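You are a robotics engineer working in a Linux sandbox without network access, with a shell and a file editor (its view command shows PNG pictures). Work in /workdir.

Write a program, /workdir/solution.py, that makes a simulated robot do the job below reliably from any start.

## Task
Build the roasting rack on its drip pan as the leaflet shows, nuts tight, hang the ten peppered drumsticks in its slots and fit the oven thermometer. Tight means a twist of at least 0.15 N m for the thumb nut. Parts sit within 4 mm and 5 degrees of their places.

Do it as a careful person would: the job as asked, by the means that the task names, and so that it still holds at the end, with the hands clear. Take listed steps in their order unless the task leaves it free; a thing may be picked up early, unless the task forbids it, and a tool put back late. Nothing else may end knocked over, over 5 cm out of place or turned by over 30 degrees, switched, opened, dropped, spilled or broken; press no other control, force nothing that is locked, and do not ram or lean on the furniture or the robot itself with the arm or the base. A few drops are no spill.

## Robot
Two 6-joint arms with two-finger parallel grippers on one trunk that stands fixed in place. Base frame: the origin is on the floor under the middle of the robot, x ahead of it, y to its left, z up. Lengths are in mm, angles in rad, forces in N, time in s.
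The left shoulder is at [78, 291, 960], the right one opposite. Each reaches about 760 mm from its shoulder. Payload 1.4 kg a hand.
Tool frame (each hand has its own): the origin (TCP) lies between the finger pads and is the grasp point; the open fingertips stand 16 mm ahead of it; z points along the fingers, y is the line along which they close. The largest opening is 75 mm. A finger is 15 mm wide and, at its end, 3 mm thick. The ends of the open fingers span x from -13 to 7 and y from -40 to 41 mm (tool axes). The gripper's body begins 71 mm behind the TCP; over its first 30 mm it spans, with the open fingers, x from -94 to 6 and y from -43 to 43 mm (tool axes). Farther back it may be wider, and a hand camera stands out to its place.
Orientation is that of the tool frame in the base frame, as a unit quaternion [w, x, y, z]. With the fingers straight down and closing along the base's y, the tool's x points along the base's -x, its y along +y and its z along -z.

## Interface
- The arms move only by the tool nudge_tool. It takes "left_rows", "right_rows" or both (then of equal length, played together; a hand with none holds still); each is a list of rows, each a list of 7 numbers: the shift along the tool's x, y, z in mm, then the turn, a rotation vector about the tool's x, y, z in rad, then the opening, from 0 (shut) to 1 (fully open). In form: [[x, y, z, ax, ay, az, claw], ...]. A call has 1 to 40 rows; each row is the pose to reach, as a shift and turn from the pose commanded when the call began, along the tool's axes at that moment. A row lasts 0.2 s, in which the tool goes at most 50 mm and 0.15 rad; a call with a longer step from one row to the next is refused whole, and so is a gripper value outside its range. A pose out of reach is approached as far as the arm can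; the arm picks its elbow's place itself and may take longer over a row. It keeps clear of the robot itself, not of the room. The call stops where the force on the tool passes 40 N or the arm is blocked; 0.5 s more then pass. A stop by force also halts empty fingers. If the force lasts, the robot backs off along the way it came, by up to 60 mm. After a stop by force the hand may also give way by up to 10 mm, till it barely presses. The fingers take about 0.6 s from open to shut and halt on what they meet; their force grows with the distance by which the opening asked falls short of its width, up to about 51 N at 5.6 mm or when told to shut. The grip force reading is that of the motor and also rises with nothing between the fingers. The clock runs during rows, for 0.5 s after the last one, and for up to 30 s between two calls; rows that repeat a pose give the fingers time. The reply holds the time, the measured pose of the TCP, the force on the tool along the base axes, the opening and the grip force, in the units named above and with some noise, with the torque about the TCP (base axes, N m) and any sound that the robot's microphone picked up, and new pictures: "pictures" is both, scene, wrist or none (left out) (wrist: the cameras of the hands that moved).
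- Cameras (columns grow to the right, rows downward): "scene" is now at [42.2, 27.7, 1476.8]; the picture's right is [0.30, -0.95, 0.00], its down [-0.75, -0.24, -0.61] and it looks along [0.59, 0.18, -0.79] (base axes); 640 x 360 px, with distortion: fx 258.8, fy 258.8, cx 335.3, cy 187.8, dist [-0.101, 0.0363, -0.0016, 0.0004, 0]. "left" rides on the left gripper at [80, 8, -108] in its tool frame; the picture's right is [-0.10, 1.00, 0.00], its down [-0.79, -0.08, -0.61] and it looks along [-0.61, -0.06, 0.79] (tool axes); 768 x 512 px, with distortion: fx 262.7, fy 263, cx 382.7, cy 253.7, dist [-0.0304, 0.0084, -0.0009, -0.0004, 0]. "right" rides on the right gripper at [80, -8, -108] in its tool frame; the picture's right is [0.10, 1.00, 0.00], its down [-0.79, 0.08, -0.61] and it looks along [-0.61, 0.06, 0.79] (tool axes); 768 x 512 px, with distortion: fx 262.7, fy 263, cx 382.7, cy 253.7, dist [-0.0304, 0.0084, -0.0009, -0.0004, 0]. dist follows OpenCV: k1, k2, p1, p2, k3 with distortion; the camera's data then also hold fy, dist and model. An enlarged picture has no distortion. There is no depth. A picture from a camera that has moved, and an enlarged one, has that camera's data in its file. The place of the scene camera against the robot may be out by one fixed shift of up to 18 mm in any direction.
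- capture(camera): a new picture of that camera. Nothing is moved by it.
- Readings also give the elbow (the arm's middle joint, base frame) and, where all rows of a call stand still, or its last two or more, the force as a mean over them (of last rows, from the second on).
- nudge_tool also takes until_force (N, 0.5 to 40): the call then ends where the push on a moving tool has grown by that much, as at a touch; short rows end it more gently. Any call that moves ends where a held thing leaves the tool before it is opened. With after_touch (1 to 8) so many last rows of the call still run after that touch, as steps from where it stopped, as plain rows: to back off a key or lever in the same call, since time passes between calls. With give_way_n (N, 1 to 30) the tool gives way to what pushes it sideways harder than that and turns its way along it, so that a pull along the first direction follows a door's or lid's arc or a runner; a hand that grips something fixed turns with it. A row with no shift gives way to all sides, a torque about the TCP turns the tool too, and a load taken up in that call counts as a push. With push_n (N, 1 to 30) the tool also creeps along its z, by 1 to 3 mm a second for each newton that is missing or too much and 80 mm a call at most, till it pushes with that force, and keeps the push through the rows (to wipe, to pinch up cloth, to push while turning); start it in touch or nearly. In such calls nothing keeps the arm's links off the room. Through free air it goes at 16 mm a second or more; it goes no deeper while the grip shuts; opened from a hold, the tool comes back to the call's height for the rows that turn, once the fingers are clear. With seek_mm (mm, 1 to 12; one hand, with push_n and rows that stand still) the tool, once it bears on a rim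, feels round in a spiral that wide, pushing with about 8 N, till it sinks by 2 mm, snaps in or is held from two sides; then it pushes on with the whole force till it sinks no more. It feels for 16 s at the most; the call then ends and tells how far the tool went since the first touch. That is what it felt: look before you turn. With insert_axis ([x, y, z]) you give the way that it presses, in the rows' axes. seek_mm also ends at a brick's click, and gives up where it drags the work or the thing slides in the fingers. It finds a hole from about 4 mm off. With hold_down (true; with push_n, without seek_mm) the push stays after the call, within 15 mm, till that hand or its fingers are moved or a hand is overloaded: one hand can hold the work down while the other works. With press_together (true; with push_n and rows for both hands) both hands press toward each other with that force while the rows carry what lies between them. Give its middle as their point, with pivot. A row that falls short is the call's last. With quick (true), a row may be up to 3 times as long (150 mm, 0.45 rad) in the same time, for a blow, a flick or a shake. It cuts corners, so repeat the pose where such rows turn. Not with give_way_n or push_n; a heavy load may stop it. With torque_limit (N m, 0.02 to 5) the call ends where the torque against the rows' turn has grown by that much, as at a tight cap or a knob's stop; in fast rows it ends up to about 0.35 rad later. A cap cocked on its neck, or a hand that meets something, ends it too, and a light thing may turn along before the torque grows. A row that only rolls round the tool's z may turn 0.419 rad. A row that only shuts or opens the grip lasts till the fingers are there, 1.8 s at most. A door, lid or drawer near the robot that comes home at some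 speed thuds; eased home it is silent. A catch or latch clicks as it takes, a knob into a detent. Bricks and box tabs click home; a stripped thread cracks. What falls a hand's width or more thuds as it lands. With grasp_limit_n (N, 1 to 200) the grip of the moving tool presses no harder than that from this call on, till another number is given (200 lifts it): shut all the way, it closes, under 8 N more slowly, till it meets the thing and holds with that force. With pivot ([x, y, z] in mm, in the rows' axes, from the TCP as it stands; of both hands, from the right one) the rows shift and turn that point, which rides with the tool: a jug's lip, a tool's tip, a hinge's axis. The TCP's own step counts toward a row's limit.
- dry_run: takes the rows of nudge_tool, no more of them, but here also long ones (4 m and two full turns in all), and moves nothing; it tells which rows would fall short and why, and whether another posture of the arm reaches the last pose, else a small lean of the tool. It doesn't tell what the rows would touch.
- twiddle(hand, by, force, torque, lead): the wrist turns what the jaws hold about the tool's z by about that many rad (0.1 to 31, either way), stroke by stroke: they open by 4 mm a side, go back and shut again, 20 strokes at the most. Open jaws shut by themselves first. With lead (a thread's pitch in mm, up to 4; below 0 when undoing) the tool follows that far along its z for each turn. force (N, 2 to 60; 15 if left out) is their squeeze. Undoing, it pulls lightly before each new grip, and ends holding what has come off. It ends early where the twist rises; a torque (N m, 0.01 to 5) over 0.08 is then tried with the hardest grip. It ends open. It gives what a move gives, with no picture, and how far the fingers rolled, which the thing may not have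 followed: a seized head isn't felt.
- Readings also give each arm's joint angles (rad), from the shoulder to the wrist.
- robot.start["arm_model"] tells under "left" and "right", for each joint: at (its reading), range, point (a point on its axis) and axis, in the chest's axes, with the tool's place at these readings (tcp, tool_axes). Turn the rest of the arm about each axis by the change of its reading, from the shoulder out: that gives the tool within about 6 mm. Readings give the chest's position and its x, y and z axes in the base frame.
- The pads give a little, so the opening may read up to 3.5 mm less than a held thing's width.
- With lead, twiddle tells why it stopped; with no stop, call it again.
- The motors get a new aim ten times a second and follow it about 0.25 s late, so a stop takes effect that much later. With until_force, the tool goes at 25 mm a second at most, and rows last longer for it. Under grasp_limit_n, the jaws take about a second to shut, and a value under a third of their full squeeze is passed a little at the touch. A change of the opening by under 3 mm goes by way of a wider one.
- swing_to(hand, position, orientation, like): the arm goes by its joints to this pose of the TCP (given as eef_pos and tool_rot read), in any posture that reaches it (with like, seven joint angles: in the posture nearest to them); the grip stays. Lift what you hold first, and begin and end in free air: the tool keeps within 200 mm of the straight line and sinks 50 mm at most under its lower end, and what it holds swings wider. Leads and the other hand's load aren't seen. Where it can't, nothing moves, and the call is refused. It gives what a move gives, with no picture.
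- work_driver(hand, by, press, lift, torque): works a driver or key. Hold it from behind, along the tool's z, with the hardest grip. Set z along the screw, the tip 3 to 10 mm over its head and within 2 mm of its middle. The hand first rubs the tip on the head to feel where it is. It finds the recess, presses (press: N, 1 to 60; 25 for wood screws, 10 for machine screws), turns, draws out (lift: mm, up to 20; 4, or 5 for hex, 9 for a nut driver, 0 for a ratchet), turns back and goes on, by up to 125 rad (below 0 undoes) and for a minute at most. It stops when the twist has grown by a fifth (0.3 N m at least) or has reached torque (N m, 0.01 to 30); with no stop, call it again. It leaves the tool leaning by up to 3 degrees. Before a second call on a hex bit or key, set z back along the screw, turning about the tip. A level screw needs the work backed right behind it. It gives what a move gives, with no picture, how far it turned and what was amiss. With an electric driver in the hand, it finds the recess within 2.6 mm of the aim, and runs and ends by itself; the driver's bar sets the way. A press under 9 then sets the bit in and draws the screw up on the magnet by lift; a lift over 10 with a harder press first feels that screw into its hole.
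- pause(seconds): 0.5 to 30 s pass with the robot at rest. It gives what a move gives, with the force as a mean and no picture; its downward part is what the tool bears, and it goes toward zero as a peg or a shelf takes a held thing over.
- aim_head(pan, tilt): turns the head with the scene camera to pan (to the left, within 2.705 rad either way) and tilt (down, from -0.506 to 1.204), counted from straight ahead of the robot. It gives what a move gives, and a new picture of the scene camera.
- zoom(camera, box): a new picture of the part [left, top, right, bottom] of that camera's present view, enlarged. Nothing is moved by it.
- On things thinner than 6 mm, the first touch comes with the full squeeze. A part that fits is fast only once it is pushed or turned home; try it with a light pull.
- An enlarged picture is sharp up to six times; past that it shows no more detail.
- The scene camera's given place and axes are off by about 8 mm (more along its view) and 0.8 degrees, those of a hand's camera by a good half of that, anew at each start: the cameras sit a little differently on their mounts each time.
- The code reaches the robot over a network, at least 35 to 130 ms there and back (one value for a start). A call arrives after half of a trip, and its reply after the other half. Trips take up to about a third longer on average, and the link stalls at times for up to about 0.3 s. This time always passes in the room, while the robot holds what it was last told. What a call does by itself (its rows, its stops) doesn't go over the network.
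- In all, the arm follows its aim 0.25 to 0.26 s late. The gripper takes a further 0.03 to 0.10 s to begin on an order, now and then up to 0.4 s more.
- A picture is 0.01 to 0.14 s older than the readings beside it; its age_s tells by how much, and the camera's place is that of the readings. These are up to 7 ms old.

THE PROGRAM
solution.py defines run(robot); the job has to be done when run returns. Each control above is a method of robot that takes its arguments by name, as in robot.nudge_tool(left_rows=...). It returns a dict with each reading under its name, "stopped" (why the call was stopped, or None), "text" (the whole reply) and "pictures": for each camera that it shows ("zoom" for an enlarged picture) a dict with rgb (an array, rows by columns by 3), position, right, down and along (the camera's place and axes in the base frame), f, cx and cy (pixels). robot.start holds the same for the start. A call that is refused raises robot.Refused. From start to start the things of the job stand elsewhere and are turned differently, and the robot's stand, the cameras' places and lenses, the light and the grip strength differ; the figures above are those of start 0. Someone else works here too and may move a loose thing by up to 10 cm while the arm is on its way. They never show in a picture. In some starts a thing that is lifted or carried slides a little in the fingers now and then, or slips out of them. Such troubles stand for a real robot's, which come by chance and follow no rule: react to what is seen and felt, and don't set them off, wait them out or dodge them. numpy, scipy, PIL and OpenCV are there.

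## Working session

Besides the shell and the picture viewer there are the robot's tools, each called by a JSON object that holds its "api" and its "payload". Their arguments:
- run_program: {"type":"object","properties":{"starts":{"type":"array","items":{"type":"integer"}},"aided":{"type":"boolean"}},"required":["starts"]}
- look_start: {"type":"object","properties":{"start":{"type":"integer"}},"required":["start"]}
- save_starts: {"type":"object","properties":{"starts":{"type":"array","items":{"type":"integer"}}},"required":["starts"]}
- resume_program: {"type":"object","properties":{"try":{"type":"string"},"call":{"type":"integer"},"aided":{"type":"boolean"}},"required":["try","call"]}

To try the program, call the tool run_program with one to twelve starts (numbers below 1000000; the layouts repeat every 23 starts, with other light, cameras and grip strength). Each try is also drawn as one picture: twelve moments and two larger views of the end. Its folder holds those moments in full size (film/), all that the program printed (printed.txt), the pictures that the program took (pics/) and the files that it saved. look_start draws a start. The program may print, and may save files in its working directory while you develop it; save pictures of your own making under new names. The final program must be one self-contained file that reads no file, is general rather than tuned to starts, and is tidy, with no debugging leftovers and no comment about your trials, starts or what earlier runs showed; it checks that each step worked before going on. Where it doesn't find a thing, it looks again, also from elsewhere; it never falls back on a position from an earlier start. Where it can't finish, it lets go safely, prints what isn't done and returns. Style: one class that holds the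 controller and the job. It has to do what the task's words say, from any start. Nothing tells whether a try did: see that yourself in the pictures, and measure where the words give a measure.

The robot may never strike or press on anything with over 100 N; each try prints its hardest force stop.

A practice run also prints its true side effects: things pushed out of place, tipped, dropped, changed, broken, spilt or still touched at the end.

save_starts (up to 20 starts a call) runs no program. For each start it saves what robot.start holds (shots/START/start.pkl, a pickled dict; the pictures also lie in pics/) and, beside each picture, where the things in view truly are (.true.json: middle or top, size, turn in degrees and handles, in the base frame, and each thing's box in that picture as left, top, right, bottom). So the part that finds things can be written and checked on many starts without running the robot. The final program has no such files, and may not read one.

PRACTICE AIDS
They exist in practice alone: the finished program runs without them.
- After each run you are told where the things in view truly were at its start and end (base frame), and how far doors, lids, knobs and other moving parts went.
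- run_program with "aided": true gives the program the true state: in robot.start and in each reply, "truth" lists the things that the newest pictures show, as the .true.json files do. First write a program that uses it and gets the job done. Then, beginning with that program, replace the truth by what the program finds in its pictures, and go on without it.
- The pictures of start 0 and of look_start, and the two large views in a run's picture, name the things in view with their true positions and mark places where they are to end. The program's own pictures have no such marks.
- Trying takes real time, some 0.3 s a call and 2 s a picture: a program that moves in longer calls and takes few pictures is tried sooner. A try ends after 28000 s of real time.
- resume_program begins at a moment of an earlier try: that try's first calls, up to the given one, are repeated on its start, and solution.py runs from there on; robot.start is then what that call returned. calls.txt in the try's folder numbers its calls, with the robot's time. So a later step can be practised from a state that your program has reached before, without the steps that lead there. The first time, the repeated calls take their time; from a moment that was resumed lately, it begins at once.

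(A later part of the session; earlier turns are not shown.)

```bash
cd /workdir/src; cat e_look.py
```

```text
    # Looking

    def landmarks(self, eye):
        """The edges of the kit that show from this place."""
        mat = rectangle_edges((0, 0, MAT_TOP), MAT_HALF, 14, 18)
        mat = edges_at(self.mat, mat[np.abs(mat[:, 1]) > 100])
        mat[faces(eye, mat), 2] = TABLE_TOP + 2
        rim = rectangle_edges((0, 0, PAN_RIM), PAN_HALF, 10, 12)
        sockets = [rectangle_edges((*corner, SOCKET_TOP), (10.5, 10.5), 5) for corner in CORNERS]
        fixed = np.vstack([mat[~over_pan(mat)], rim[~faces(eye, rim)]] + sockets)
        edges = [fixed[in_sight(eye, fixed[:, :3], self.boxes(skip=UNSEEN))]]
        for part in self.parts:
            if part.pose is not None and part.kind.landmark:
                outline = part_edges(part.kind, part.pose, eye, 4)[::part.kind.landmark]
                edges.append(outline[in_sight(eye, outline[:, :3], self.boxes(skip=UNSEEN + (part,)))])
        return np.vstack(edges)

    def covered(self, camera, view):
        """The view, with what the robot and its load hide of it masked out."""
        for hand, arm in self.arms.items():
            frames = self.shoulder(hand) @ np.array(link_frames(self.joints(hand)))
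            groups = ARM_BALLS + ((1, balls_along((0, 0, 0), (0, 0, 264), 45, 7)), (6, gripper_balls(hand, arm.width)))
            if camera == hand:
                groups = ((6, gripper_balls(hand, arm.width)[:-7]),)
                if arm.part is not None:
                    groups += ((6, part_balls(arm.part.kind, inverse(frames[6]) @ self.held(hand))),)
            for link, balls in groups if camera in (hand, "scene") else ():
                cover(view.mask, view, placed(frames[link], balls[:, :3]), balls[:, 3] + 4)
        return view

    def picture(self, hand):
        picture = self.call("capture", camera=hand)["pictures"][hand]
        self.arms[hand].read = camera_pose(picture) @ inverse(self.arms[hand].mount)
        return self.covered(hand, make_view(picture, self.camera(hand), self.gains[hand]))

    def balance(self, camera, views):
        """Takes the colour cast out of a camera's pictures, by the colour of the mat."""
        border = rectangle_edges((0, 0, MAT_TOP), np.subtract(MAT_HALF, 10), 6, 10)[:, :3]
        border = border[np.abs(border[:, 1]) > 110]
        colours = np.vstack([sample(view.soft, project(view, border))[in_view(view, project(view, border))] for view in views]) + 1
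        self.gains[camera] = self.gains[camera] * np.clip(MAT_COLOUR / np.median(colours / colours[:, 1:2], 0), 0.8, 1.25)

    def zoomed(self, camera, view, middle, half):
        size = np.array(view.image.shape[1::-1], float)
        middle = np.clip(middle, half, size - half)
        window = [int(v) for v in np.r_[middle - half, middle + half]]
        picture = self.call("zoom", camera=camera, box=window)["pictures"]["zoom"]
        return self.covered(camera, make_view(picture, view.pose, self.gains[camera]))

    def enlarged(self, camera, view, points, most=5.0):
        """An enlarged picture of these points, from a camera that has not moved since the view."""
        size = np.array(view.image.shape[1::-1], float)
        pixels = project(view, np.asarray(points, float))
        half = size / 2 * np.clip((np.ptp(pixels, axis=0) / size).max(), 1 / most, 0.9)
        return self.zoomed(camera, view, (pixels.min(0) + pixels.max(0)) / 2, half)

    def panorama(self, points):
        """A sharp picture of these points from the head, joined from enlarged ones."""
        view, times = self.survey(points), 3.6
        size = np.array(view.image.shape[1::-1], float)
        pixels = project(view, np.asarray(points, float))
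        low, high = np.maximum(pixels.min(0), 0), np.minimum(pixels.max(0), size)
        counts = np.ceil((high - low) * times / size * 1.05)
        focal, centre = view.focal * times, (view.centre - low) * times
        image = cv2.warpAffine(view.image, np.c_[times * np.eye(2), -low * times], tuple(int(v) for v in (high - low) * times))
        for tile in np.array(grid(*map(np.arange, counts))).T:
            part = self.zoomed("scene", view, low + (high - low) * (tile + 0.5) / counts, size / 2 / times)
            ratio = focal / part.focal
            cv2.warpAffine(part.image, np.c_[ratio * np.eye(2), centre - ratio * part.centre], image.shape[1::-1], image,
                           cv2.INTER_LINEAR, cv2.BORDER_TRANSPARENT)
        picture = {"rgb": image, "f": focal, "cx": centre[0] + 0.5, "cy": centre[1] + 0.5}
        return self.covered("scene", make_view(picture, view.pose, self.gains["scene"]))

    def learn_errors(self, hand, slopes, fit):
        """Takes over a fit of some quantities that depend on the arm's errors by these slopes."""
        arm = self.arms[hand]
        expected = slopes @ arm.covariance @ slopes.T
        gain = arm.covariance @ slopes.T @ np.linalg.inv(expected)
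        arm.errors = arm.errors + gain @ fit.values
        arm.covariance = arm.covariance - gain @ (expected - fit.covariance) @ gain.T

    def rough_matches(self, view, edges, spread):
        """A few changes of a camera's pose that put the edges about where the red of the mat ends."""
        best, edges = np.zeros((1, 6)), edges[::len(edges) // 200 + 1]
        for share, blur in ((1.2, 9), (0.45, 5), (0.2, 3), (0.1, 2)):
            changes = best[self.random.integers(len(best), size=4000)]
            changes = changes + share * self.random.multivariate_normal(np.zeros(6), spread, 4000)
            poses = frame(view.pose[:3, 3] + changes[:, :3], turn(changes[:, 3:]) @ view.pose[:3, :3])
            scores = edge_scores(view, edge_field(redness(view), blur), edges_at(view.pose @ inverse(poses), edges))
            best = changes[np.argsort(-scores)[:40]]
        return best[:12:3]

    def look(self, hand):
        """A picture from a hand, matched to the kit; the match corrects the model of the arm."""
        arm = self.arms[hand]
        view = self.picture(hand)
        joints = self.motor_joints(hand)
        if arm.seen_at is not None:
            kept = np.ones(len(arm.errors))
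            kept[PASSING] = np.exp(-0.05 - 2 * np.abs(joints - arm.seen_at).max())
            arm.errors = arm.errors * kept
            arm.covariance = arm.covariance * np.outer(kept, kept) + np.diag((1 - kept ** 2) * ERROR_PRIOR[1] ** 2)
        arm.seen_at = joints
        pose = view.pose = self.camera(hand)
        slopes = np.array([difference(self.camera(hand, arm.errors + 1e-4 * probe), pose) / 1e-4
                           for probe in np.eye(len(arm.errors))]).T
        spread = slopes @ arm.covariance @ slopes.T
        doubt = np.sqrt(np.trace(spread[3:, 3:]) + np.trace(spread[:3, :3]) / 250 ** 2)
        edges = thinned(view, self.landmarks(pose[:3, 3]))

        def attempt(covariance, start, reaches):
            return fit_edges([view], lambda change, _: edges_at(pose @ inverse(nudged(pose, change)), edges),
                             slopes @ covariance @ slopes.T, reaches, start)

        fit = attempt(arm.covariance, None, (5, 3, 2))
        if doubt > 1.0 * DEG:
            fits = [attempt(arm.covariance, start, (7, 5, 3, 2, 2)) for start in self.rough_matches(view, edges, spread)]
            fit = max([fit] + fits, key=lambda each: each.hits)
        elif fit.share < 0.72:
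            wider = arm.covariance.copy()
            wider[PASSING, PASSING] += np.diag(3 * ERROR_PRIOR[1, PASSING]) ** 2
            second = attempt(wider, None, (12, 8, 5, 3, 2))
            if second.hits > max(45, 1.15 * fit.hits) and second.share > 0.55:
                fit, arm.covariance = second, wider
        view.matched = fit.hits >= 35 and fit.share > 0.5
        doubtful = not view.matched or fit.share < 0.58 or np.linalg.norm(fit.values[:3]) > 8
        if doubtful and "unexplored" not in self.obstacles and self.survey(RACK).pushed:
            return self.look(hand)
        if view.matched:
            self.learn_errors(hand, slopes, fit)
            view.pose = self.camera(hand)
        return view

    def find_site(self):
        """Finds the mat with the pan on it, and the leaflet, with the head camera."""
        self.site, self.mat = frame((440, 30, 0)), np.eye(4)
        for pan, tilt in ((0, 1.0), (0.25, 0.95), (-0.25, 0.95)):
            picture = self.call("aim_head", pan=pan, tilt=tilt)["pictures"]["scene"]
            view = self.covered("scene", make_view(picture, inverse(self.site) @ camera_pose(picture), self.gains["scene"]))
            mat = level_search(view, redness(view), self.landmarks(view.pose[:3, 3])[::2],
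                               ((12, 3 * DEG, (14, 22, 5), 4), (4, DEG, (3, 3, 3), 2.5)))
            edges, level = self.landmarks(placed(inverse(mat), [view.pose[:3, 3]])[0]), mat @ frame((0, 0, MAT_TOP))
            fit = fit_edges([view], lambda change, _: edges_at(nudged(level, change) @ frame((0, 0, -MAT_TOP)), edges),
                            [20, 20, 12, 0.7 * DEG, 0.7 * DEG, 3 * DEG], (8, 5, 3, 2, 2))
            if fit.share > 0.5:
                mat = nudged(mat, fit.values * [1, 1, 0, 0, 0, 1])
                self.site, self.head_error = self.site @ mat, frame((0, 0, MAT_TOP)) @ inverse(nudged(level, fit.values)) @ mat
                view.pose = self.head_error @ inverse(mat) @ view.pose
                self.leaflet = find_leaflet(view)
                self.balance("scene", [view])
                return
        raise Trouble("the mat with the pan is not in sight")

    def place_room(self):
        """Records the obstacles other than the parts."""
        chest = frame(np.mean([self.shoulder(hand)[:3, 3] for hand in HANDS], 0), self.site[:3, :3].T)
        self.obstacles.update(robot=robot_boxes(chest), pan=pan_boxes(),
                              sockets=[block((*corner - 10.5, TABLE_TOP), (*corner + 10.5, SOCKET_TOP)) for corner in CORNERS],
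                              holders=[block((-12, -12, 0), (12, 12, 18), self.mat @ holder) for holder in self.holders],
                              leaflet=[block((-8, -216, -160), (305, 216, 8), self.mat @ self.leaflet)],
                              ground=[block((-240, -620, 600), (600, 620, TABLE_TOP - BRUSH), self.mat),
                                      block((*np.negative(MAT_HALF), 700), (*MAT_HALF, MAT_TOP - BRUSH), self.mat)])

    def face(self, points):
        """Turns the head to some points, and gives its view."""
        way = placed(self.site, [np.mean(points, 0)])[0] - HEAD
        picture = self.call("aim_head", pan=float(np.arctan2(way[1], way[0])),
                            tilt=float(min(1.2, np.arctan2(-way[2], np.hypot(*way[:2])))))["pictures"]["scene"]
        return self.covered("scene", make_view(picture, self.head_error @ inverse(self.site) @ camera_pose(picture), self.gains["scene"]))

    def survey(self, points):
        """The head's view of some points, matched to the kit; the match also tells whether the pan has been pushed."""
        view = self.face(points)
        pose, views = view.pose, [view, self.enlarged("scene", view, points)]
        landmarks = self.landmarks(pose[:3, 3])
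        shown = {id(each): thinned(each, landmarks) for each in views}

        def motion(change):
            return frame((*change[6:8], 0), spin(2, change[8]))

        def shape(change, each):
            edges = shown[id(each)]
            return edges_at(pose @ inverse(nudged(pose, change)), np.where(over_pan(edges)[:, None], edges_at(motion(change), edges), edges))

        head = [3, 3, 3, 0.3 * DEG, 0.3 * DEG, 0.3 * DEG]
        fit = fit_edges(views, shape, head + [2, 2, 0.7 * DEG], (5, 3, 2, 2))
        edges = shown[id(view)][over_pan(shown[id(view)])]
        if len(edges) > 20:
            rough = level_search(view, view.soft, edges, ((8, 3 * DEG, (13, 13, 4), 1.8), (2.5, DEG, (3, 3, 3), 1)))
            second = fit_edges(views, shape, head + [50, 50, 10 * DEG], (5, 3, 2, 2), np.r_[np.zeros(6), difference(rough, np.eye(4))[[0, 1, 5]]])
            fit = second if second.hits > 1.03 * fit.hits + 6 else fit
        way = np.linalg.norm(fit.values[6:] * [1, 1, 150])
        view.pushed = fit.hits >= 40 and way > 1.8
        if fit.hits >= 40:
            view.pose = inverse(motion(fit.values)) @ nudged(pose, fit.values)
            self.head_error = view.pose @ inverse(pose) @ self.head_error
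        if view.pushed:
            self.follow_pan(motion(fit.values))
            if way > 8:
                raise Trouble("the pan has been pushed")
        return view

    def follow_pan(self, motion):
        """Moves the site frame along with the pan; all that is not over the pan stays behind."""
        back = inverse(motion)
        self.site, self.mat, self.head_error = self.site @ motion, back @ self.mat, self.head_error @ motion
        for part in self.parts:
            if part.pose is not None and not over_pan(middle_of(part.kind, part.pose)):
                part.pose = back @ part.pose
        for arm in self.arms.values():
            arm.covariance[SHOULDER_SHIFT, SHOULDER_SHIFT] += np.diag([1.5, 1.5, 0]) ** 2
            if arm.part is not None and not over_pan(arm.source[:3, 3]):
                arm.source, arm.lifted = back @ arm.source, back @ arm.lifted
        self.place_room()

    def calibrate(self, hand):
        """Shows the kit to a hand's camera from several postures, then finds the fingers in its pictures."""
        arm, inward = self.arms[hand], MIRROR[hand]
        way = -self.shoulder(hand)[:2, 3]
        self.set_jaws(hand, FULL_OPENING)
        for attempt in range(3):
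            arm.errors, arm.covariance, views = ERROR_PRIOR[0].copy(), np.diag(ERROR_PRIOR[1] ** 2), []
            for aside, out, height, lean, roll, tilt in np.roll(VIEWPOINTS, attempt, 0):
                heading = np.arctan2(way[1], way[0]) - inward * aside * DEG
                origin = self.shoulder(hand)[:3, 3] * [1, 1, 0] + (out * np.cos(heading), out * np.sin(heading), height)
                pose = frame(origin, pointing(heading, lean * DEG) @ spin(0, inward * tilt * DEG) @ spin(2, -inward * roll * DEG))
                if self.strain(hand, pose[None, None], self.boxes(), FULL_OPENING, least=5)[0] < np.inf:
                    self.travel(hand, pose)
                    views.append(self.look(hand))
            if sum(view.matched for view in views) >= max(4, len(views) - 1) and self.find_fingers(hand, views):
                self.balance(hand, views)
                return
        raise Trouble("the %s hand's camera could not be matched to the kit" % hand)

    def find_fingers(self, hand, views):
        arm = self.arms[hand]
        mount, edges = nudged(arm.mount, arm.errors[MOUNT]), finger_edges(arm.width)
        views = [Record(**{**vars(view), "pose": mount, "mask": None}) for view in views]
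        shifts = np.array(grid(*[np.arange(-9, 9.1, 1.2)] * 3)).T
        start = shifts[np.argmax(sum(edge_scores(view, edge_field(view.soft, 1.5), edges_at(frame(-shifts), edges)) for view in views))]
        fit = fit_edges(views, lambda change, _: edges_at(mount @ inverse(nudged(mount, change)), edges),
                        arm.covariance[MOUNT, MOUNT], (3, 2, 2), np.r_[start, 0, 0, 0])
        if fit.share > 0.5:
            self.learn_errors(hand, np.eye(len(arm.errors))[MOUNT], fit)
        return fit.share > 0.5
```

```bash
cd /workdir/src; cat f_find.py
```

```text
    # Finding the parts

    def known(self, kind, fitted=False):
        return [part for part in self.parts if part.kind is kind and part.fitted == fitted and part.pose is not None]

    def missing(self, kind):
        return kind.count - sum(part.kind is kind for part in self.parts)

    def occupant(self, kind, goal, fitted=True):
        """The part of this kind that stands at a goal, if any."""
        return next((part for part in self.known(kind, fitted)
                     if part.pose[2, 2] > 0.9 and np.linalg.norm(part.pose[:3, 3] - goal[:3, 3]) < 26), None)

    def forget(self, parts):
        self.parts = [part for part in self.parts if not any(part is other for other in parts)]

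    def give_up(self, part):
        """Takes a part off the record, and keeps the head from finding it at that spot again for a while."""
        self.vain_spots.append((part.kind.name, middle_of(part.kind, part.pose)))
        self.forget([part])

    def ground(self, low, high, step=4.0):
        """Spots on whatever a part can lie on, between two corners."""
        x, y = grid(*(np.arange(low[k], high[k], step) for k in (0, 1)))
        on_pan, on_mat = np.c_[x, y], placed(inverse(self.mat), np.c_[x, y, 0 * x])[:, :2]
        under = [(np.abs(on_pan) < PAN_HALF).all(1), (np.abs(on_mat) < MAT_HALF).all(1), ((on_mat > TABLE[0]) & (on_mat < TABLE[1])).all(1)]
        spots = np.c_[x, y, np.select(under, [PAN_FLOOR, MAT_TOP, TABLE_TOP])]
        on_plate = spots[(np.abs(on_pan) < PLATE_HALF).all(1)] * [1, 1, 0] + PLATE_TOP * UP
        spots = np.vstack([spots[np.any(under, 0)]] + [on_plate for _ in self.known(PLATE, fitted=True)])
        return spots[distances(spots + 20 * UP, self.obstacles["leaflet"]) > 0]

    def unexplained(self, view, but):
        """The view with the edges of the pan and the leaflet, and the parts on record but for these, masked out."""
        walls = np.vstack([rectangle_edges((0, 0, z), np.subtract(PAN_HALF, inward), 4, 10)
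                           for z, inward in ((PAN_RIM, 1), (PAN_RIM - 8, 3), (PAN_FLOOR, 7), (MAT_TOP, 2))]
                          + [edges_at(self.mat @ self.leaflet, line_edges((0, -215, 0), (0, 215, 0), 100))])
        balls = np.vstack([np.c_[walls[:, :3], np.full(len(walls), 4.5)], np.c_[CORNERS, np.full((4, 2), (770, 18))]])
        balls = balls[in_sight(view.pose[:3, 3], balls[:, :3], self.plate_boxes())]
        for part in self.parts:
            if part.pose is not None and not any(part is other for other in but) and not (part.kind is PLATE and part.fitted):
                balls = np.vstack([balls, part_balls(part.kind, part.pose) + [0, 0, 0, 3 + 12 * (part.kind is PLATE)]])
        return Record(**{**vars(view), "mask": cover(view.mask.copy(), view, balls[:, :3], balls[:, 3])})

    def plate_boxes(self):
        return [each for plate in self.known(PLATE, fitted=True) for each in part_boxes(PLATE, plate.pose)]

    def sighted(self, view, kind, spots, rests, most, but=()):
        """Fits of parts in a view that are neither on record, but for these, nor in each other's way."""
        others, found = self.boxes(skip=FIXTURES + tuple(but)), []
        spots = spots[in_sight(view.pose[:3, 3], spots + 12 * UP, self.plate_boxes())]
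        view = self.unexplained(view, tuple(but) + (tuple(self.known(POST)) if kind is LEG else ()))
        for fit in search(view, kind, spots, rests, self.random, most):
            balls = part_balls(kind, fit.pose)
            if fit.score > 0.33 and fit.share > 0.55 and (distances(balls[:, :3], others) > 0.4 * balls[:, 3]).all():
                found.append(fit)
                others = others + part_boxes(kind, fit.pose)
        return found[:most]

    def take_stock(self, view, kind, spots):
        """Puts the missing parts of a kind that a view shows on record."""
        for rests in (kind.rests[:1], kind.rests) if kind is LEG else (kind.rests,):
            for fit in self.sighted(view, kind, spots, rests, self.missing(kind)) if self.missing(kind) else ():
                self.parts.append(part_at(kind, fit.pose))

    def overview(self, kinds):
        """Looks over the table with the head, for the missing parts of these kinds."""
        self.park()
        corners = placed(self.mat, corners_of((*np.subtract(TABLE[0], 25), TABLE_TOP), (*TABLE[1], TABLE_TOP + 40)))
        view = self.panorama(corners)
        for kind in kinds:
            spots = self.ground(corners.min(0), corners.max(0))
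            for name, spot in self.vain_spots:
                spots = spots[(np.linalg.norm(spots[:, :2] - spot[:2], axis=1) > 20) | (name != kind.name)]
            self.take_stock(view, kind, spots)

    def aim_hand(self, point, aside=0.0):
        """Brings a hand's camera to where it sees a point from about this far aside; returns that hand, if any."""
        turned_by, lean, distance = grid(np.arange(-90, 91, 15) * DEG, np.arange(-20, 50, 15) * DEG, (200, 260, 320))
        options = []
        for hand in HANDS:
            way = point - self.shoulder(hand)[:3, 3]
            eyes = self.arms[hand].mount[:3, 3] + distance[:, None] * np.array([-0.35, 0, 0.94])
            tools = frame(point, pointing(np.arctan2(way[1], way[0]) + turned_by, lean)) @ frame(-eyes)
            costs = self.strain(hand, tools[:, None], self.boxes(), FULL_OPENING, least=7.9)
            costs += 2 * np.abs(turned_by - aside) + np.abs(lean) + distance / 200 + np.linalg.norm(way) / 300
            options.append((costs.min(), hand, tools[costs.argmin()]))
        cost, hand, tool = min(options, key=lambda option: option[0])
        if cost == np.inf:
            return None
        self.park(but=hand)
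        self.arms[hand].opening = FULL_OPENING
        self.travel(hand, tool)
        return hand

    def find(self, kinds):
        """Looks for the missing parts of these kinds: with the head, then with the hands from all sides, till one of the first is found."""
        if any(self.missing(kind) for kind in kinds):
            self.overview(kinds)
        spots = [spot for name, spot in self.vain_spots if name == kinds[0].name][-3:]
        for spot in spots + [np.array([x, y, MAT_TOP]) for y in (-430, -200, 0, 200, 430) for x in (150, -90)]:
            for aside in (-0.8, 0.8):
                hand = not self.known(kinds[0]) and self.aim_hand(spot, aside)
                if hand:
                    view = self.look(hand)
                    for kind in kinds:
                        self.take_stock(view, kind, self.ground(spot - 170, spot + 170))
        if not self.known(kinds[0]):
            self.vain_spots = []

    def close_look(self, hand, part):
        """Finds a part again from the hand above it; False if it is not near its place on record."""
        view = self.look(hand)
        kind, middle, around = part.kind, middle_of(part.kind, part.pose), self.boxes(skip=UNSEEN + (part,))
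        if kind is DRUMSTICK and part.pose[2, 2] > 0.7:
            fit = self.sight_fitted(part, hand, view)
            part.pose = fit.pose if fit.score > kind.plain else part.pose
            return True
        near = self.enlarged(hand, view, surroundings(kind, part.pose, 14))
        fits = [refit(near, kind, part.pose, resting_spread(kind), around, self.random)]
        if kind in (NUT, THERMOMETER):
            spots = self.ground(middle - 14, middle + 14, 2)
            fits += search(near, kind, spots[np.abs(spots[:, 2] - middle[2]) < 45], kind.rests, self.random, 1)
        scores = pose_scores(near, edge_field(near.soft, near.scale), kind, np.array([fit.pose for fit in fits]), 2.5)
        fit = fits[np.argmax(scores + [fit.share for fit in fits])]
        if kind is NUT or kind is THERMOMETER and fit.pose[2, 2] < -0.9:
            level = fit_part([near], kind, rested(kind, fit.pose), resting_spread(kind) * np.diag([1, 1, 4, 0.1, 0.1, 1]), around)
            fit = level if level.share > fit.share - 0.1 else fit
        if fit.share > (0.66 if kind is NUT else 0.55):
            part.pose = fit.pose
            return True
        for fit in self.sighted(view, kind, self.ground(middle - 130, middle + 130), kind.rests, 1, but=(part,)):
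            part.pose = fit.pose
            return False
        self.give_up(part)
        raise Trouble("a %s is no longer where it was" % kind.name)

    def sight_plate(self, hand, view):
        """Measures how the plate lies in a hand, from the head, which has not moved since the view. Gives the places of its holes."""
        self.check_grip(hand)
        pose = self.held(hand)
        near = self.enlarged("scene", view, placed(pose, corners_of((-170, -85, 0), (170, 85, 0))))
        fit = refit(near, PLATE, pose, np.diag([3, 3, 2.5, 0.02, 0.02, 0.03]) ** 2, (), self.random)
        if fit.share > 0.5:
            self.arms[hand].hold = inverse(self.tool(hand)) @ fit.pose
        return placed(self.held(hand), HOLES * np.sign(pose[0, 0]))

    def sight_mouth(self, hand, view, place):
        """The held part's place, by where the hand's camera, which has not moved since the view, sees what it slips into or over."""
        kind = self.arms[hand].part.kind
        mouth = shifted(place, kind.depth * UP)
        edges = edges_at(mouth, kind.mouth(placed(inverse(mouth), [view.pose[:3, 3]])[0], 1.5))
        near = self.enlarged(hand, view, placed(mouth, corners_of((-22, -22, -22), (22, 22, 10))))
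        shifts = np.array(grid(*[np.arange(-6, 6.1, 0.5)] * 2, [0])).T
        scores = edge_scores(near, edge_field(near.soft, near.scale), edges_at(frame(shifts), edges))
        fit = fit_edges([near], lambda shift, _: edges_at(frame(shift), edges), [2, 2, 1], (3, 2, 2),
                        shifts[np.argmax(scores - 0.002 * (shifts ** 2).sum(1))])
        if fit.share > 0.5:
            return shifted(place, fit.values)
        self.survey(RACK)
        return place

    def check_hold(self, hand):
        """Measures how the part lies between the fingers; returns the view."""
        self.check_grip(hand)
        arm = self.arms[hand]
        kind, view = arm.part.kind, self.look(hand)
        camera, near = ("scene", self.survey(RACK)) if kind is THERMOMETER and end_on(kind, arm.hold) else (hand, view)
        tool, fingers = self.tool(hand), finger_boxes(arm.width)
        hold = inverse(tool) @ self.held(hand)
        if kind is not DRUMSTICK:
            near = self.enlarged(camera, near, surroundings(kind, tool @ hold, 22 if kind is LEG else 10))
        near = Record(**{**vars(near), "pose": inverse(tool) @ near.pose, "mask": None})
        # The part can slide along the pads, most of all downward, and turn about the point where they meet it.
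        lever = middle_of(kind, hold) - [0, 0, 8]
        slopes = np.block([[np.eye(3), np.cross(np.eye(3), lever).T], [np.zeros((3, 3)), np.eye(3)]])
        spread = slopes @ np.diag([1.5, 0.7, 1.5, 0.012, 0.04, 0.02]) ** 2 @ slopes.T
        if kind is DRUMSTICK:
            arm.hold = fit_part([near], kind, swung(near, hold), spread, fingers).pose
            return view
        fit = refit(near, kind, hold, spread, fingers, self.random)
        for slip in range(-6, 40 if kind is LEG else 10, 3) if fit.share < 0.85 and kind is not THERMOMETER else ():
            slipped = fit_part([near], kind, shifted(hold, -slip * tool[2, :3] * [1, 0, 1]), spread, fingers)
            fit = slipped if slipped.share > fit.share + 0.06 else fit
        if fit.share > 0.45:
            arm.hold = fit.pose
        if kind is LEG:
            arm.hold = fit_part([near], kind, traced_to_foot(near, arm.hold), spread / 9, fingers, (2, 2)).pose
        return view

    def sight_fitted(self, part, camera, view):
        """Fits a part that should be in its place, from a camera that has not moved since the view."""
        kind = part.kind
        near = self.enlarged(camera, view, surroundings(kind, part.pose, 12))
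        return fit_in_place(near, kind, part.pose, self.boxes(skip=UNSEEN + (part,)), self.random)

    def rack_view(self):
        self.park()
        return self.survey(RACK)

    def confirm(self, part, goal):
        """Makes sure that a part is in its place; what the head's camera doubts, a hand's camera settles."""
        kind, tolerance = part.kind, part.kind.tolerance + part.allowance

        def miss(fit):
            offset = (fit.pose[:3, 3] - goal[:3, 3]) * [1, 1, kind is not NUT]
            return np.linalg.norm(offset) if fit.score > kind.plain else np.inf

        fit = self.sight_fitted(part, "scene", self.rack_view())
        hand = miss(fit) > tolerance and self.aim_hand(placed(part.pose, [kind.holds.heights[0] * UP])[0])
        if hand:
            fit = min(fit, self.sight_fitted(part, hand, self.look(hand)), key=miss)
        if miss(fit) == np.inf:
            self.forget([part])
            raise Trouble("a %s is not in its place" % kind.name)
        if miss(fit) > tolerance:
            part.pose, part.fitted, part.allowance = fit.pose, False, part.allowance + 0.4
            raise Trouble("a %s sits %.1f mm off its place" % (kind.name, miss(fit)))
        return fit

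    def reclaim(self, kind, goal):
        """Takes a missing part on record again if the head sees it in its place after all."""
        part = part_at(kind, goal, fitted=True)
        if self.sight_fitted(part, "scene", self.rack_view()).score > kind.plain:
            self.parts.append(part)
            self.confirm(part, goal)
```

```bash
cd /workdir/src; cat g_handle.py
```

```text
    # Handling

    def backed_off(self, tools, distance):
        """Tool poses drawn back, half along the fingers and half upward."""
        return shifted(tools, distance * unit(UP - tools[..., :3, 2]))

    def standing_off(self, hand, tool):
        """The tool pose drawn back so far that the hand is well clear of everything, if it can be."""
        tools = self.backed_off(tool, np.array([[50], [65], [80], [95]]))
        joints, gaps = self.solve(hand, tools), np.full(len(tools), -np.inf)
        reached = self.margin(hand, joints) > 0.04
        if reached.any():
            gaps[reached] = self.clearance(hand, joints[reached], self.boxes(), self.arms[hand].opening)
        return tools[np.argmax(np.minimum(gaps, 14))]

    def awkwardness(self, tools):
        """The camera has to look down on the work, and level jaws are best."""
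        return 30 * np.maximum(tools[..., 2, :3] @ CAMERA_AXIS + 0.4, 0) ** 2 + 2 * np.abs(tools[..., 2, 1])

    def hold_costs(self, kind, poses, skip=(), rise=32, taking=False):
        """For each pose of a part, and each hold of either hand: the cost of that hold, and the tool's pose."""
        holds = kind.holds
        alike = poses[:, None] @ frame(axes=spin(2, np.arange(kind.alike) * 2 * np.pi / kind.alike))
        tools = alike[:, None] @ (holds.takes if taking else holds.tools)[:, None]
        widths = np.broadcast_to(holds.widths[:, None], tools.shape[:3])
        likely = (tools[..., 2, 2] < -0.1) & (np.abs(tools[..., 2, 1]) < 0.72) & np.isfinite(holds.costs)[:, None]
        boxes, results = self.boxes(skip=skip), []
        for hand in HANDS:
            costs = np.full(tools.shape[:3], np.inf)
            for k, width in zip(*grid(np.arange(len(poses)), np.unique(holds.widths))):
                chosen = likely[k] & (widths[k] == width)
                if chosen.any():
                    some = tools[k, chosen]
                    ways = np.stack([some, shifted(some, rise * UP), self.backed_off(some, 50)], 1)
                    hidden = ~in_sight(middle_of(kind, poses[k]), placed(ways[:, 2], [CAMERA_PLACE])[:, 0], boxes)
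                    strain = self.strain(hand, ways, boxes, width + JAW_ROOM, least=0.3 if width < 5 else 2)
                    costs[k, chosen] = strain + self.awkwardness(some) + 3 * hidden
            best = costs.argmin(2)
            results.append((costs.min(2) + holds.costs / 2, np.take_along_axis(tools, best[..., None, None, None], 2)[:, :, 0]))
        return [np.concatenate(each, 1) for each in zip(*results)]

    def slot_strain(self, hand, tools, goal, skip=()):
        ways = np.stack([shifted(tools, 7 * UP), shifted(tools, (0, 60 * np.sign(goal[1, 3]), 9)), self.backed_off(tools, 50)], 1)
        return self.strain(hand, ways, self.boxes(skip=skip), 28 + JAW_ROOM) + self.awkwardness(tools)

    def slot_costs(self, goal, skip):
        """The same for a drumstick in its slot. It swings in the fingers, so every hold leads to the hand's best pose."""
        heading, lean = grid(np.arange(0, 360, 7.5) * DEG, np.arange(0, 80, 10) * DEG)
        tools = knuckle_holds(knuckle_of(goal), heading, lean)
        costs = np.array([self.slot_strain(hand, tools, goal, skip) for hand in HANDS]) + 3 * np.abs(np.cos(heading))
        count = len(DRUMSTICK.holds.costs)
        return np.repeat(costs.min(1), count)[None], np.repeat(tools[costs.argmin(1)], count, 0)[None]

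    def straightened(self, hand, goal, tool):
        """A tool pose at a slot, turned from this one, as far as there is room, till the held drumstick hangs straight."""
        self.check_hold(hand)
        righting, shares = np.cross((tool @ self.arms[hand].hold)[:3, 2], UP), np.linspace(0, 1, 9)
        tools = np.array([self.carrying(hand, goal, nudged(tool, np.r_[0, 0, 0, share * righting])) for share in shares])
        return tools[np.argmin(self.slot_strain(hand, tools, goal) + (righting @ righting) * ((1 - shares) / 0.035) ** 2)]

    def stops(self, kind, goal):
        """Poses in which a part can be set down, away from a goal."""
        if kind is LEG:
            sockets = frame(np.c_[CORNERS, np.full(4, PAN_FLOOR)])
            return np.array([socket for socket in sockets if np.linalg.norm(socket - goal) > 10
                             and not self.occupant(LEG, socket) and not self.occupant(LEG, socket, fitted=False)])
        if kind not in (NUT, THERMOMETER):
            return ()
        spots = np.vstack([self.ground((-120, -520), (121, -519), 30), self.ground((-120, -390), (121, 391), 30)])
        spots = spots[spots[:, 2] < PAN_FLOOR]
        spots = spots[distances(spots + 12 * UP, self.boxes(skip=("ground", "robot"))) > (40 if kind is NUT else 70)]
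        for spot, gap in [(goal[:3, 3], 170)] + [(spot, 55) for _, spot in self.vain_spots]:
            spots = spots[np.linalg.norm(spots - spot, axis=1) > gap]
        chosen = []
        for hand, out in zip(*grid(HANDS, (260, 360, 460))) if len(spots) else ():
            reach = np.linalg.norm(spots[:, :2] - self.shoulder(hand)[:2, 3], axis=1)
            chosen.append(np.argmin(np.abs(reach - out) + 0.15 * np.abs(spots[:, 1]) + 500 * (spots[:, 1] * MIRROR[hand] > 0)))
        poses = [posed(kind, spot + height * UP, spin(2, heading * DEG) @ spin(1, tilt * DEG))
                 for spot in spots[sorted(set(chosen))] for tilt, height, headings in kind.rests[:3]
                 for heading in range(0, 360, 30 if tilt % 180 else 360)]
        return np.array(poses + [frame((x, 0, PLATE_TOP)) for x in (-100, -55, 55) if kind is NUT])

    def next_move(self, kind, goal):
        """The first move that takes a part to a goal.

        Where no one hold serves well all the way, the part is set down at stops and taken anew."""
        astray = self.occupant(kind, goal, fitted=False)
        parts, skip = ([astray], (astray,)) if astray else (self.known(kind), ())
        if not parts:
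            raise Trouble("no %s is in sight" % kind.name)
        taking, tools = map(np.concatenate, zip(*(self.hold_costs(kind, part.pose[None], (part,), taking=True) for part in parts)))
        if kind is DRUMSTICK:
            (onward,), (ends,) = self.slot_costs(goal, skip)
            taking += [[5.0 * (part.pose[1, 3] * goal[1, 3] < 0)] for part in parts]
            if astray:
                taking, tools = self.slot_costs(shifted(astray.pose, 3 * UP), skip)
        else:
            (onward,), (ends,) = self.hold_costs(kind, goal[None], skip, kind.depth + 14)
        places, final = np.repeat(goal[None], len(onward), 0), np.ones(len(onward), bool)
        stops = self.stops(kind, goal)
        if len(stops) and taking.min() + onward.min() + 2 * REGRASP_COST < (taking + onward).min():
            costs, halts = self.hold_costs(kind, stops, rise=45 if kind is LEG else 32)
            # A part that is set down a step or two off its resting tilt settles by itself.
            runs, offsets = np.arange(len(onward)).reshape(-1, 36), np.array([0] if kind is LEG else [0, 1, -1, 2, -2])
            steps, askew = np.array([np.roll(runs, offset, 1).ravel() for offset in offsets]), 3 * offsets[:, None] ** 2
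            for _ in range(3):
                setting = costs[:, steps] + askew + (costs + onward).min(1)[:, None, None] + REGRASP_COST
                stop, step = np.divmod(setting.reshape(-1, len(onward)).argmin(0), len(offsets))
                better = np.flatnonzero(setting.min((0, 1)) < onward)
                onward[better], places[better], final[better] = setting.min((0, 1))[better], stops[stop[better]], False
                ends[better] = halts[stop[better], steps[step[better], better]]
        which, best = divmod(np.argmin(taking + onward), len(onward))
        if taking[which, best] + onward[best] == np.inf:
            return self.clearing_move(parts)
        return planned(parts[which], best, tools[which, best], ends[best], places[best], final[best])

    def clearing_move(self, blocked):
        """A move that takes a small loose part out of the way of one of these parts."""
        for part in blocked:
            for other in self.known(THERMOMETER) + self.known(NUT):
                stops = self.stops(other.kind, part.pose)
                if other is not part and len(stops) and np.linalg.norm(middle_of(other.kind, other.pose) - part.pose[:3, 3]) < 140:
                    (taking,), (tools,) = self.hold_costs(other.kind, other.pose[None], (other,), taking=True)
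                    costs, halts = self.hold_costs(other.kind, stops)
                    stop, best = divmod(np.argmin(costs + taking), len(taking))
                    if costs[stop, best] + taking[best] < np.inf:
                        return planned(other, best, tools[best], halts[stop, best], stops[stop], False)
        for part in blocked:
            self.give_up(part)
        raise Trouble("no %s is within reach" % blocked[0].kind.name)

    def lift_way(self, move, pose):
        """Tool poses that lift a part off its pose. A drumstick is drawn up over its thick end till it hangs,
        with the hand leaning a little less than it will at the slot."""
        hand, kind, tool = move.hand, move.part.kind, self.tool(move.hand)
        if kind is not DRUMSTICK or pose[2, 2] > 0.7:
            return self.reachable(hand, shifted(tool, np.linspace(0, kind.lift, kind.lift // 8 + 2)[:, None] * UP))
        knuckle = knuckle_of(pose)
        inward, outward = unit((self.shoulder(hand)[:3, 3] - knuckle) * [1, 1, 0]), unit(pose[:3, 2] * [-1, -1, 0])
        pull, aside, lean = grid((0, 30, 60, 90), np.arange(-30, 31, 15) * DEG, np.arange(-10, 60, 10) * DEG)
        ends = knuckle_holds(knuckle + 75 * outward + 162 * UP + pull[:, None] * inward, heading_of(tool) + aside, lean)
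        changes = np.array([difference(end, tool) for end in ends])
        ways = np.array([[nudged(tool, change * share ** np.array([1.6, 1.6, 1, 1, 1, 1])) for share in np.linspace(0, 1, 17)]
                         for change in changes])
        costs = self.strain(hand, ways[:, 4::2], self.boxes(), 28, least=0.5)
        costs += pull / 40 + 2 * np.abs(aside) + 4 * np.abs(lean + 0.12 - lean_of(move.end))
        if costs.min() == np.inf:
            raise Trouble("there is no room to lift a drumstick")
        return ways[costs.argmin()]

    def pick_up(self, move):
        """Takes a part as planned; False if it turns out to lie elsewhere."""
        hand, part, kind = move.hand, move.part, move.part.kind
        arm, before = self.arms[hand], part.pose
        self.park(but=hand)
        arm.opening = move.width + JAW_ROOM
        self.travel(hand, self.standing_off(hand, move.tool))
        if not self.close_look(hand, part):
            return False
        grip = frame(move.height * UP)
        shift, (old, new) = (part.pose @ grip - before @ grip)[:3, 3], (before[:3, 2], part.pose[:3, 2])
        if np.linalg.norm(shift) > 10 or old @ new < np.cos(9 * DEG):
            return False
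        yaw = np.cross(old, new)[2] if abs(old[2]) < 0.9 else difference(part.pose, before)[5] * (kind.alike < 8)
        tool = nudged(move.tool, np.r_[shift * [1, 1, 1 if kind is NUT else 0.5], 0, 0, yaw])
        self.slide(hand, self.backed_off(tool, 8), step=12)
        self.settle(hand, tool, 1.5)
        width = self.set_jaws(hand, 0, kind.squeeze)
        if not -4.5 < width - move.width < 3 or width < 0.4:
            self.forget([part] if width < 0.3 * move.width else [])
            raise Trouble("the fingers shut to %.1f mm on a %s" % (width, kind.name))
        # The pads centre the part and square it up.
        hold = inverse(self.tool(hand)) @ part.pose @ grip
        hold[1, 3] = 0
        squared = hold[1, :3] * (np.abs(hold[1, :3]) > 0.7 if kind is LEG or abs(hold[1, 2]) > 0.7 else [1, 1, 0])
        arm.hold = nudged(hold, np.r_[0, 0, 0, np.cross(hold[:3, :3] @ squared, [0, 1, 0])]) @ inverse(grip)
        arm.source, part.pose = part.pose, None
        try:
            arm.lifted = self.lift_way(move, arm.source)
        except Trouble:
            part.pose = arm.source
            raise
        arm.part, arm.grip_width = part, width
        self.follow(hand, self.solve(hand, arm.lifted))
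        self.check_grip(hand)
        return True

    def check_grip(self, hand):
        arm = self.arms[hand]
        if arm.width < 0.6 * arm.grip_width:
            name = arm.part.kind.name
            self.forget([arm.part])
            arm.part = None
            raise Trouble("a %s slipped out of the fingers" % name)

    def carrying(self, hand, place, tool):
        """The tool pose, near this one, that puts the held part at a place."""
        arm = self.arms[hand]
        if arm.part.kind is DRUMSTICK:
            return shifted(tool, knuckle_of(place) - knuckle_of(tool @ arm.hold))
        sector = 2 * np.pi / arm.part.kind.alike
        about = (inverse(place) @ tool @ arm.hold)[:2, :2]
        about = np.arctan2(about[1, 0] - about[0, 1], about[0, 0] + about[1, 1])
        about = about if sector < 0.5 else np.round(about / sector) * sector
        return place @ frame(axes=spin(2, about)) @ inverse(arm.hold)

    def let_go(self, hand, pose, fitted=False):
        """Opens the fingers, with the arm's push taken off first, and draws the hand back. Returns the part."""
        arm = self.arms[hand]
        self.slide(hand, self.tool(hand), learn=0)
        part, arm.part = arm.part, None
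        part.pose, part.fitted = pose, fitted
        self.draw_back(hand)
        return part

    def draw_back(self, hand):
        arm = self.arms[hand]
        if arm.opening == 0:
            self.set_jaws(hand, arm.width + JAW_ROOM, 200)
        tool = self.tool(hand)
        length = np.linalg.norm(self.standing_off(hand, tool) - tool)
        way = self.backed_off(tool, np.r_[0, 4, np.arange(14, length, 14), length][:, None])
        self.follow(hand, self.solve(hand, self.reachable(hand, way)))

    def set_down(self, hand, tool, place):
        self.travel(hand, shifted(tool, 25 * UP))
        self.check_grip(hand)
        self.look(hand)
        self.slide(hand, shifted(tool, -3 * UP), step=4, learn=0)
        self.let_go(hand, place)

    def hovering(self, hand, place, tool, variety):
        """A tool pose from which the held part and its place show side by side."""
        kind, tool = self.arms[hand].part.kind, self.carrying(hand, place, tool)
        inward, across = -unit(place[:3, 3] * [1, 1, 0]), unit(tool[:3, 1] * [1, 1, 0])
        aside = np.copysign(26, across @ inward) * across + 20 * (inward - across * (across @ inward))
        share, gap = grid((0, 0.5, 1) if kind is LEG else (0,), np.linspace(8, kind.hover, 6))
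        tools = shifted(tool, share[:, None] * aside + (kind.depth + gap[:, None]) * UP)
        joints = self.solve(hand, tools)
        free = self.margin(hand, joints) > 0.03
        free[free] = self.clearance(hand, joints[free], self.boxes(), self.arms[hand].width) > 3
        return tools[np.argmax(free * (gap + 30 * share + variety * self.random.random(len(gap))))]

    def sink(self, hand, tool, depth):
        """From just over the mouth, lowers the held part as long as it gives way. If it is stopped early, it is lifted out again."""
        arm = self.arms[hand]
        place = tool @ arm.hold
        levels = [depth + 4, *np.linspace(depth - 7, -6, int(depth / 22) + 2)]
        for start, end, step, lag in zip(levels, levels[1:], (2.5, 5, 5, 5, 5), (3.6, 9, 9, 9, 9)):
            self.plumb(hand, tool, start, end, step)
            self.check_grip(hand)
            height = (self.held(hand) - place)[2, 3]
            if height > end + lag:
                break
        sunk = height < min(depth / 2, 13)
        if sunk and arm.part.kind is NUT:
            self.check_hold(hand)
            *aside, height = (self.held(hand) - place)[:3, 3]
            sunk = height < 0.6 * depth and np.hypot(*aside) < 3.2
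        if not sunk:
            self.plumb(hand, tool, end, depth + 7, 7)
        return sunk

    def mate(self, hand, place, tool):
        """Lowers the held part into or over its place; where it is stopped at the mouth, it is lifted and tried elsewhere."""
        arm, depth, misses = self.arms[hand], self.arms[hand].part.kind.depth, []
        for attempt in range(arm.part.kind.tries):
            self.travel(hand, self.hovering(hand, place, tool, 20 * attempt))
            tip = arm.hold[:3, 3]
            view = self.check_hold(hand)
            misses = misses if np.linalg.norm(arm.hold[:3, 3] - tip) < 2 else []
            seat = self.sight_mouth(hand, view, place)
            self.glide(hand, shifted(self.carrying(hand, seat, tool), (depth + 9) * UP))
            for _ in range(4):
                guess = best_guess(self.random, seat[:3, 3] - view.pose[:3, 3], np.zeros((1, 3)), misses)
                tool = self.carrying(hand, nudged(seat, guess), tool)
                self.settle(hand, shifted(tool, (depth + 4) * UP), 0.6, [arm.hold[:3, 3]], height=0.25)
                misses.append([(self.held(hand) - seat)[:2, 3]])
                if self.sink(hand, tool, depth):
                    return
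        raise Trouble("a %s does not go into its place" % arm.part.kind.name)

    def bring(self, kind, goal):
        """Picks up a part with a hold that serves at the goal; returns the hand and the tool's pose there."""
        for _ in range(10):
            move = self.next_move(kind, goal)
            if not self.pick_up(move):
                continue
            if move.final:
                return move.hand, move.end
            if move.part.kind is LEG:
                self.mate(move.hand, move.place, move.end)
                self.let_go(move.hand, move.place)
            else:
                self.set_down(move.hand, move.end, move.place)
        raise Trouble("a %s cannot be got into a hold that serves" % kind.name)

    def put_back(self, hand):
        """Returns the held part to where it was taken from."""
        arm = self.arms[hand]
        self.check_grip(hand)
        if arm.part.kind is LEG and arm.source[2, 2] > 0.9:
            self.mate(hand, arm.source, arm.lifted[0])
        else:
            self.glide(hand, arm.lifted[-1])
            self.follow(hand, self.solve(hand, arm.lifted[::-1]), learn=0)
        self.let_go(hand, arm.source)

    def recover(self):
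        """Gets both hands empty and clear of the work."""
        for hand, arm in self.arms.items():
            arm.spurned.append(arm.aim)
            for _ in range(2):
                with suppress(*self.troubles):
                    if arm.part is not None:
                        self.put_back(hand)
            if arm.part is not None:
                self.forget([arm.part])
                arm.part = None
            with suppress(*self.troubles):
                if arm.opening == 0 or self.clearance(hand, self.joints(hand), self.boxes(), arm.width) < 10:
                    self.draw_back(hand)
        with suppress(*self.troubles):
            self.park()
            if "pan" in self.obstacles and "unexplored" not in self.obstacles:
                self.survey(RACK)

    # Screwing

    def stroke_plan(self, nut, seat):
        """The hand, its lean and the two headings of the longest clockwise stroke round a nut on its stud."""
        plans = []
        for hand, lean in zip(*grid(HANDS, np.arange(0, 70, 10) * DEG)):
            way = seat[:3, 3] - self.shoulder(hand)[:3, 3]
            headings = np.arctan2(way[1], way[0]) + np.arange(93, -94, -3) * DEG
            ways = shifted(nut_holds(seat, headings, lean)[:, None], np.array([[4], [12]]) * UP)
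            free = np.isfinite(self.strain(hand, ways, self.boxes(skip=(nut,)), NUT_OPENING, least=3))
            free &= self.margin(hand, self.solve(hand, ways)).min(1) > 0.12
            plans += [Record(hand=str(hand), seat=seat, lean=lean, first=headings[start], last=headings[end - 1])
                      for start, end in np.flatnonzero(np.diff(np.r_[0, free, 0])).reshape(-1, 2) if end > start + 5]
        if not plans:
            raise Trouble("no hand can turn a nut")
        return max(plans, key=lambda plan: plan.first - plan.last - 0.8 * plan.lean)

    def go_round(self, plan, start, end, step, **options):
        """Swings the tool round a nut from one heading to another."""
        headings = start + (end - start) * eased(int(abs(end - start) / step) + 1)
        self.follow(plan.hand, self.solve(plan.hand, nut_holds(plan.seat, headings, plan.lean)), **options)

    def check_nut_grip(self, hand):
        if not 18 < self.arms[hand].width < 28:
            raise Trouble("the fingers miss a nut")

    def run_down(self, plan, nut):
        """Turns a nut down to its seat and a little on, in quick strokes with a grip that slips once it is seated."""
        step, slipped = 0.24 if plan.lean else 0.4, False
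        while nut.pose[2, 3] > PLATE_TOP - 0.3 * THREAD_PITCH and not slipped:
            with suppress(Trouble):
                self.go_round(plan, plan.first, plan.last, step, learn=0, quick=True, opening=0, grasp_limit_n=RUNNING_SQUEEZE)
            self.check_nut_grip(plan.hand)
            slipped = not self.arms[plan.hand].in_step
            nut.pose = shifted(nut.pose, (plan.last + 0.08 - plan.first) / (2 * np.pi) * THREAD_PITCH * UP)
            self.go_round(plan, plan.last, plan.first, step, quick=True, opening=NUT_OPENING, grasp_limit_n=200)

    def test_stroke(self, plan, idle=None):
        """A slow stroke, which gives the twist read at each of its steps.

        Without the twists of an idle stroke it is idle itself; with them it grips, and ends once the nut resists."""
        hand, twists = plan.hand, []
        headings = np.linspace(plan.first, max(plan.last, plan.first - 1.2), 4)
        self.settle(hand, nut_holds(plan.seat, plan.first, plan.lean), 1.5, tries=2)
        if idle is not None:
            self.set_jaws(hand, 0, TESTING_SQUEEZE)
            self.check_nut_grip(hand)
        for k, (start, end) in enumerate(zip(headings, headings[1:])):
            self.go_round(plan, start, end, 0.13, learn=0)
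            twists.append(self.arms[hand].torque[2])
            if idle is not None and twists[k] > idle[k] + TIGHT_TWIST:
                break
        self.go_round(plan, end, plan.first, 0.24, quick=True, opening=NUT_OPENING, grasp_limit_n=200)
        return np.array(twists)

    def tighten(self, nut, seat):
        """Runs a nut down its stud, and turns it on until it resists a twist well over the one asked for."""
        plan = self.stroke_plan(nut, seat)
        hand, start = plan.hand, nut_holds(seat, plan.first, plan.lean)
        self.park(but=hand)
        self.arms[hand].opening = NUT_OPENING
        self.travel(hand, self.backed_off(start, 32))
        self.look(hand)
        self.slide(hand, shifted(start, 6 * UP), step=8)
        idle = self.test_stroke(plan)
        for _ in range(5):
            self.run_down(plan, nut)
            twists = self.test_stroke(plan, idle)
            nut.tight = twists[-1] > idle[len(twists) - 1] + TIGHT_TWIST
            nut.pose = seat if nut.tight else shifted(seat, 0.7 * THREAD_PITCH * UP)
            if nut.tight:
                break
        self.draw_back(hand)
        height = self.confirm(nut, seat).pose[2, 3] - PLATE_TOP
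        if height > 3 or not nut.tight:
            # A nut that is still high and turns freely has not caught the thread, and is put on anew.
            nut.pose, nut.fitted, nut.tight = shifted(seat, height * UP), nut.tight or height < 4.5, False
            raise Trouble("a nut does not come tight")
```

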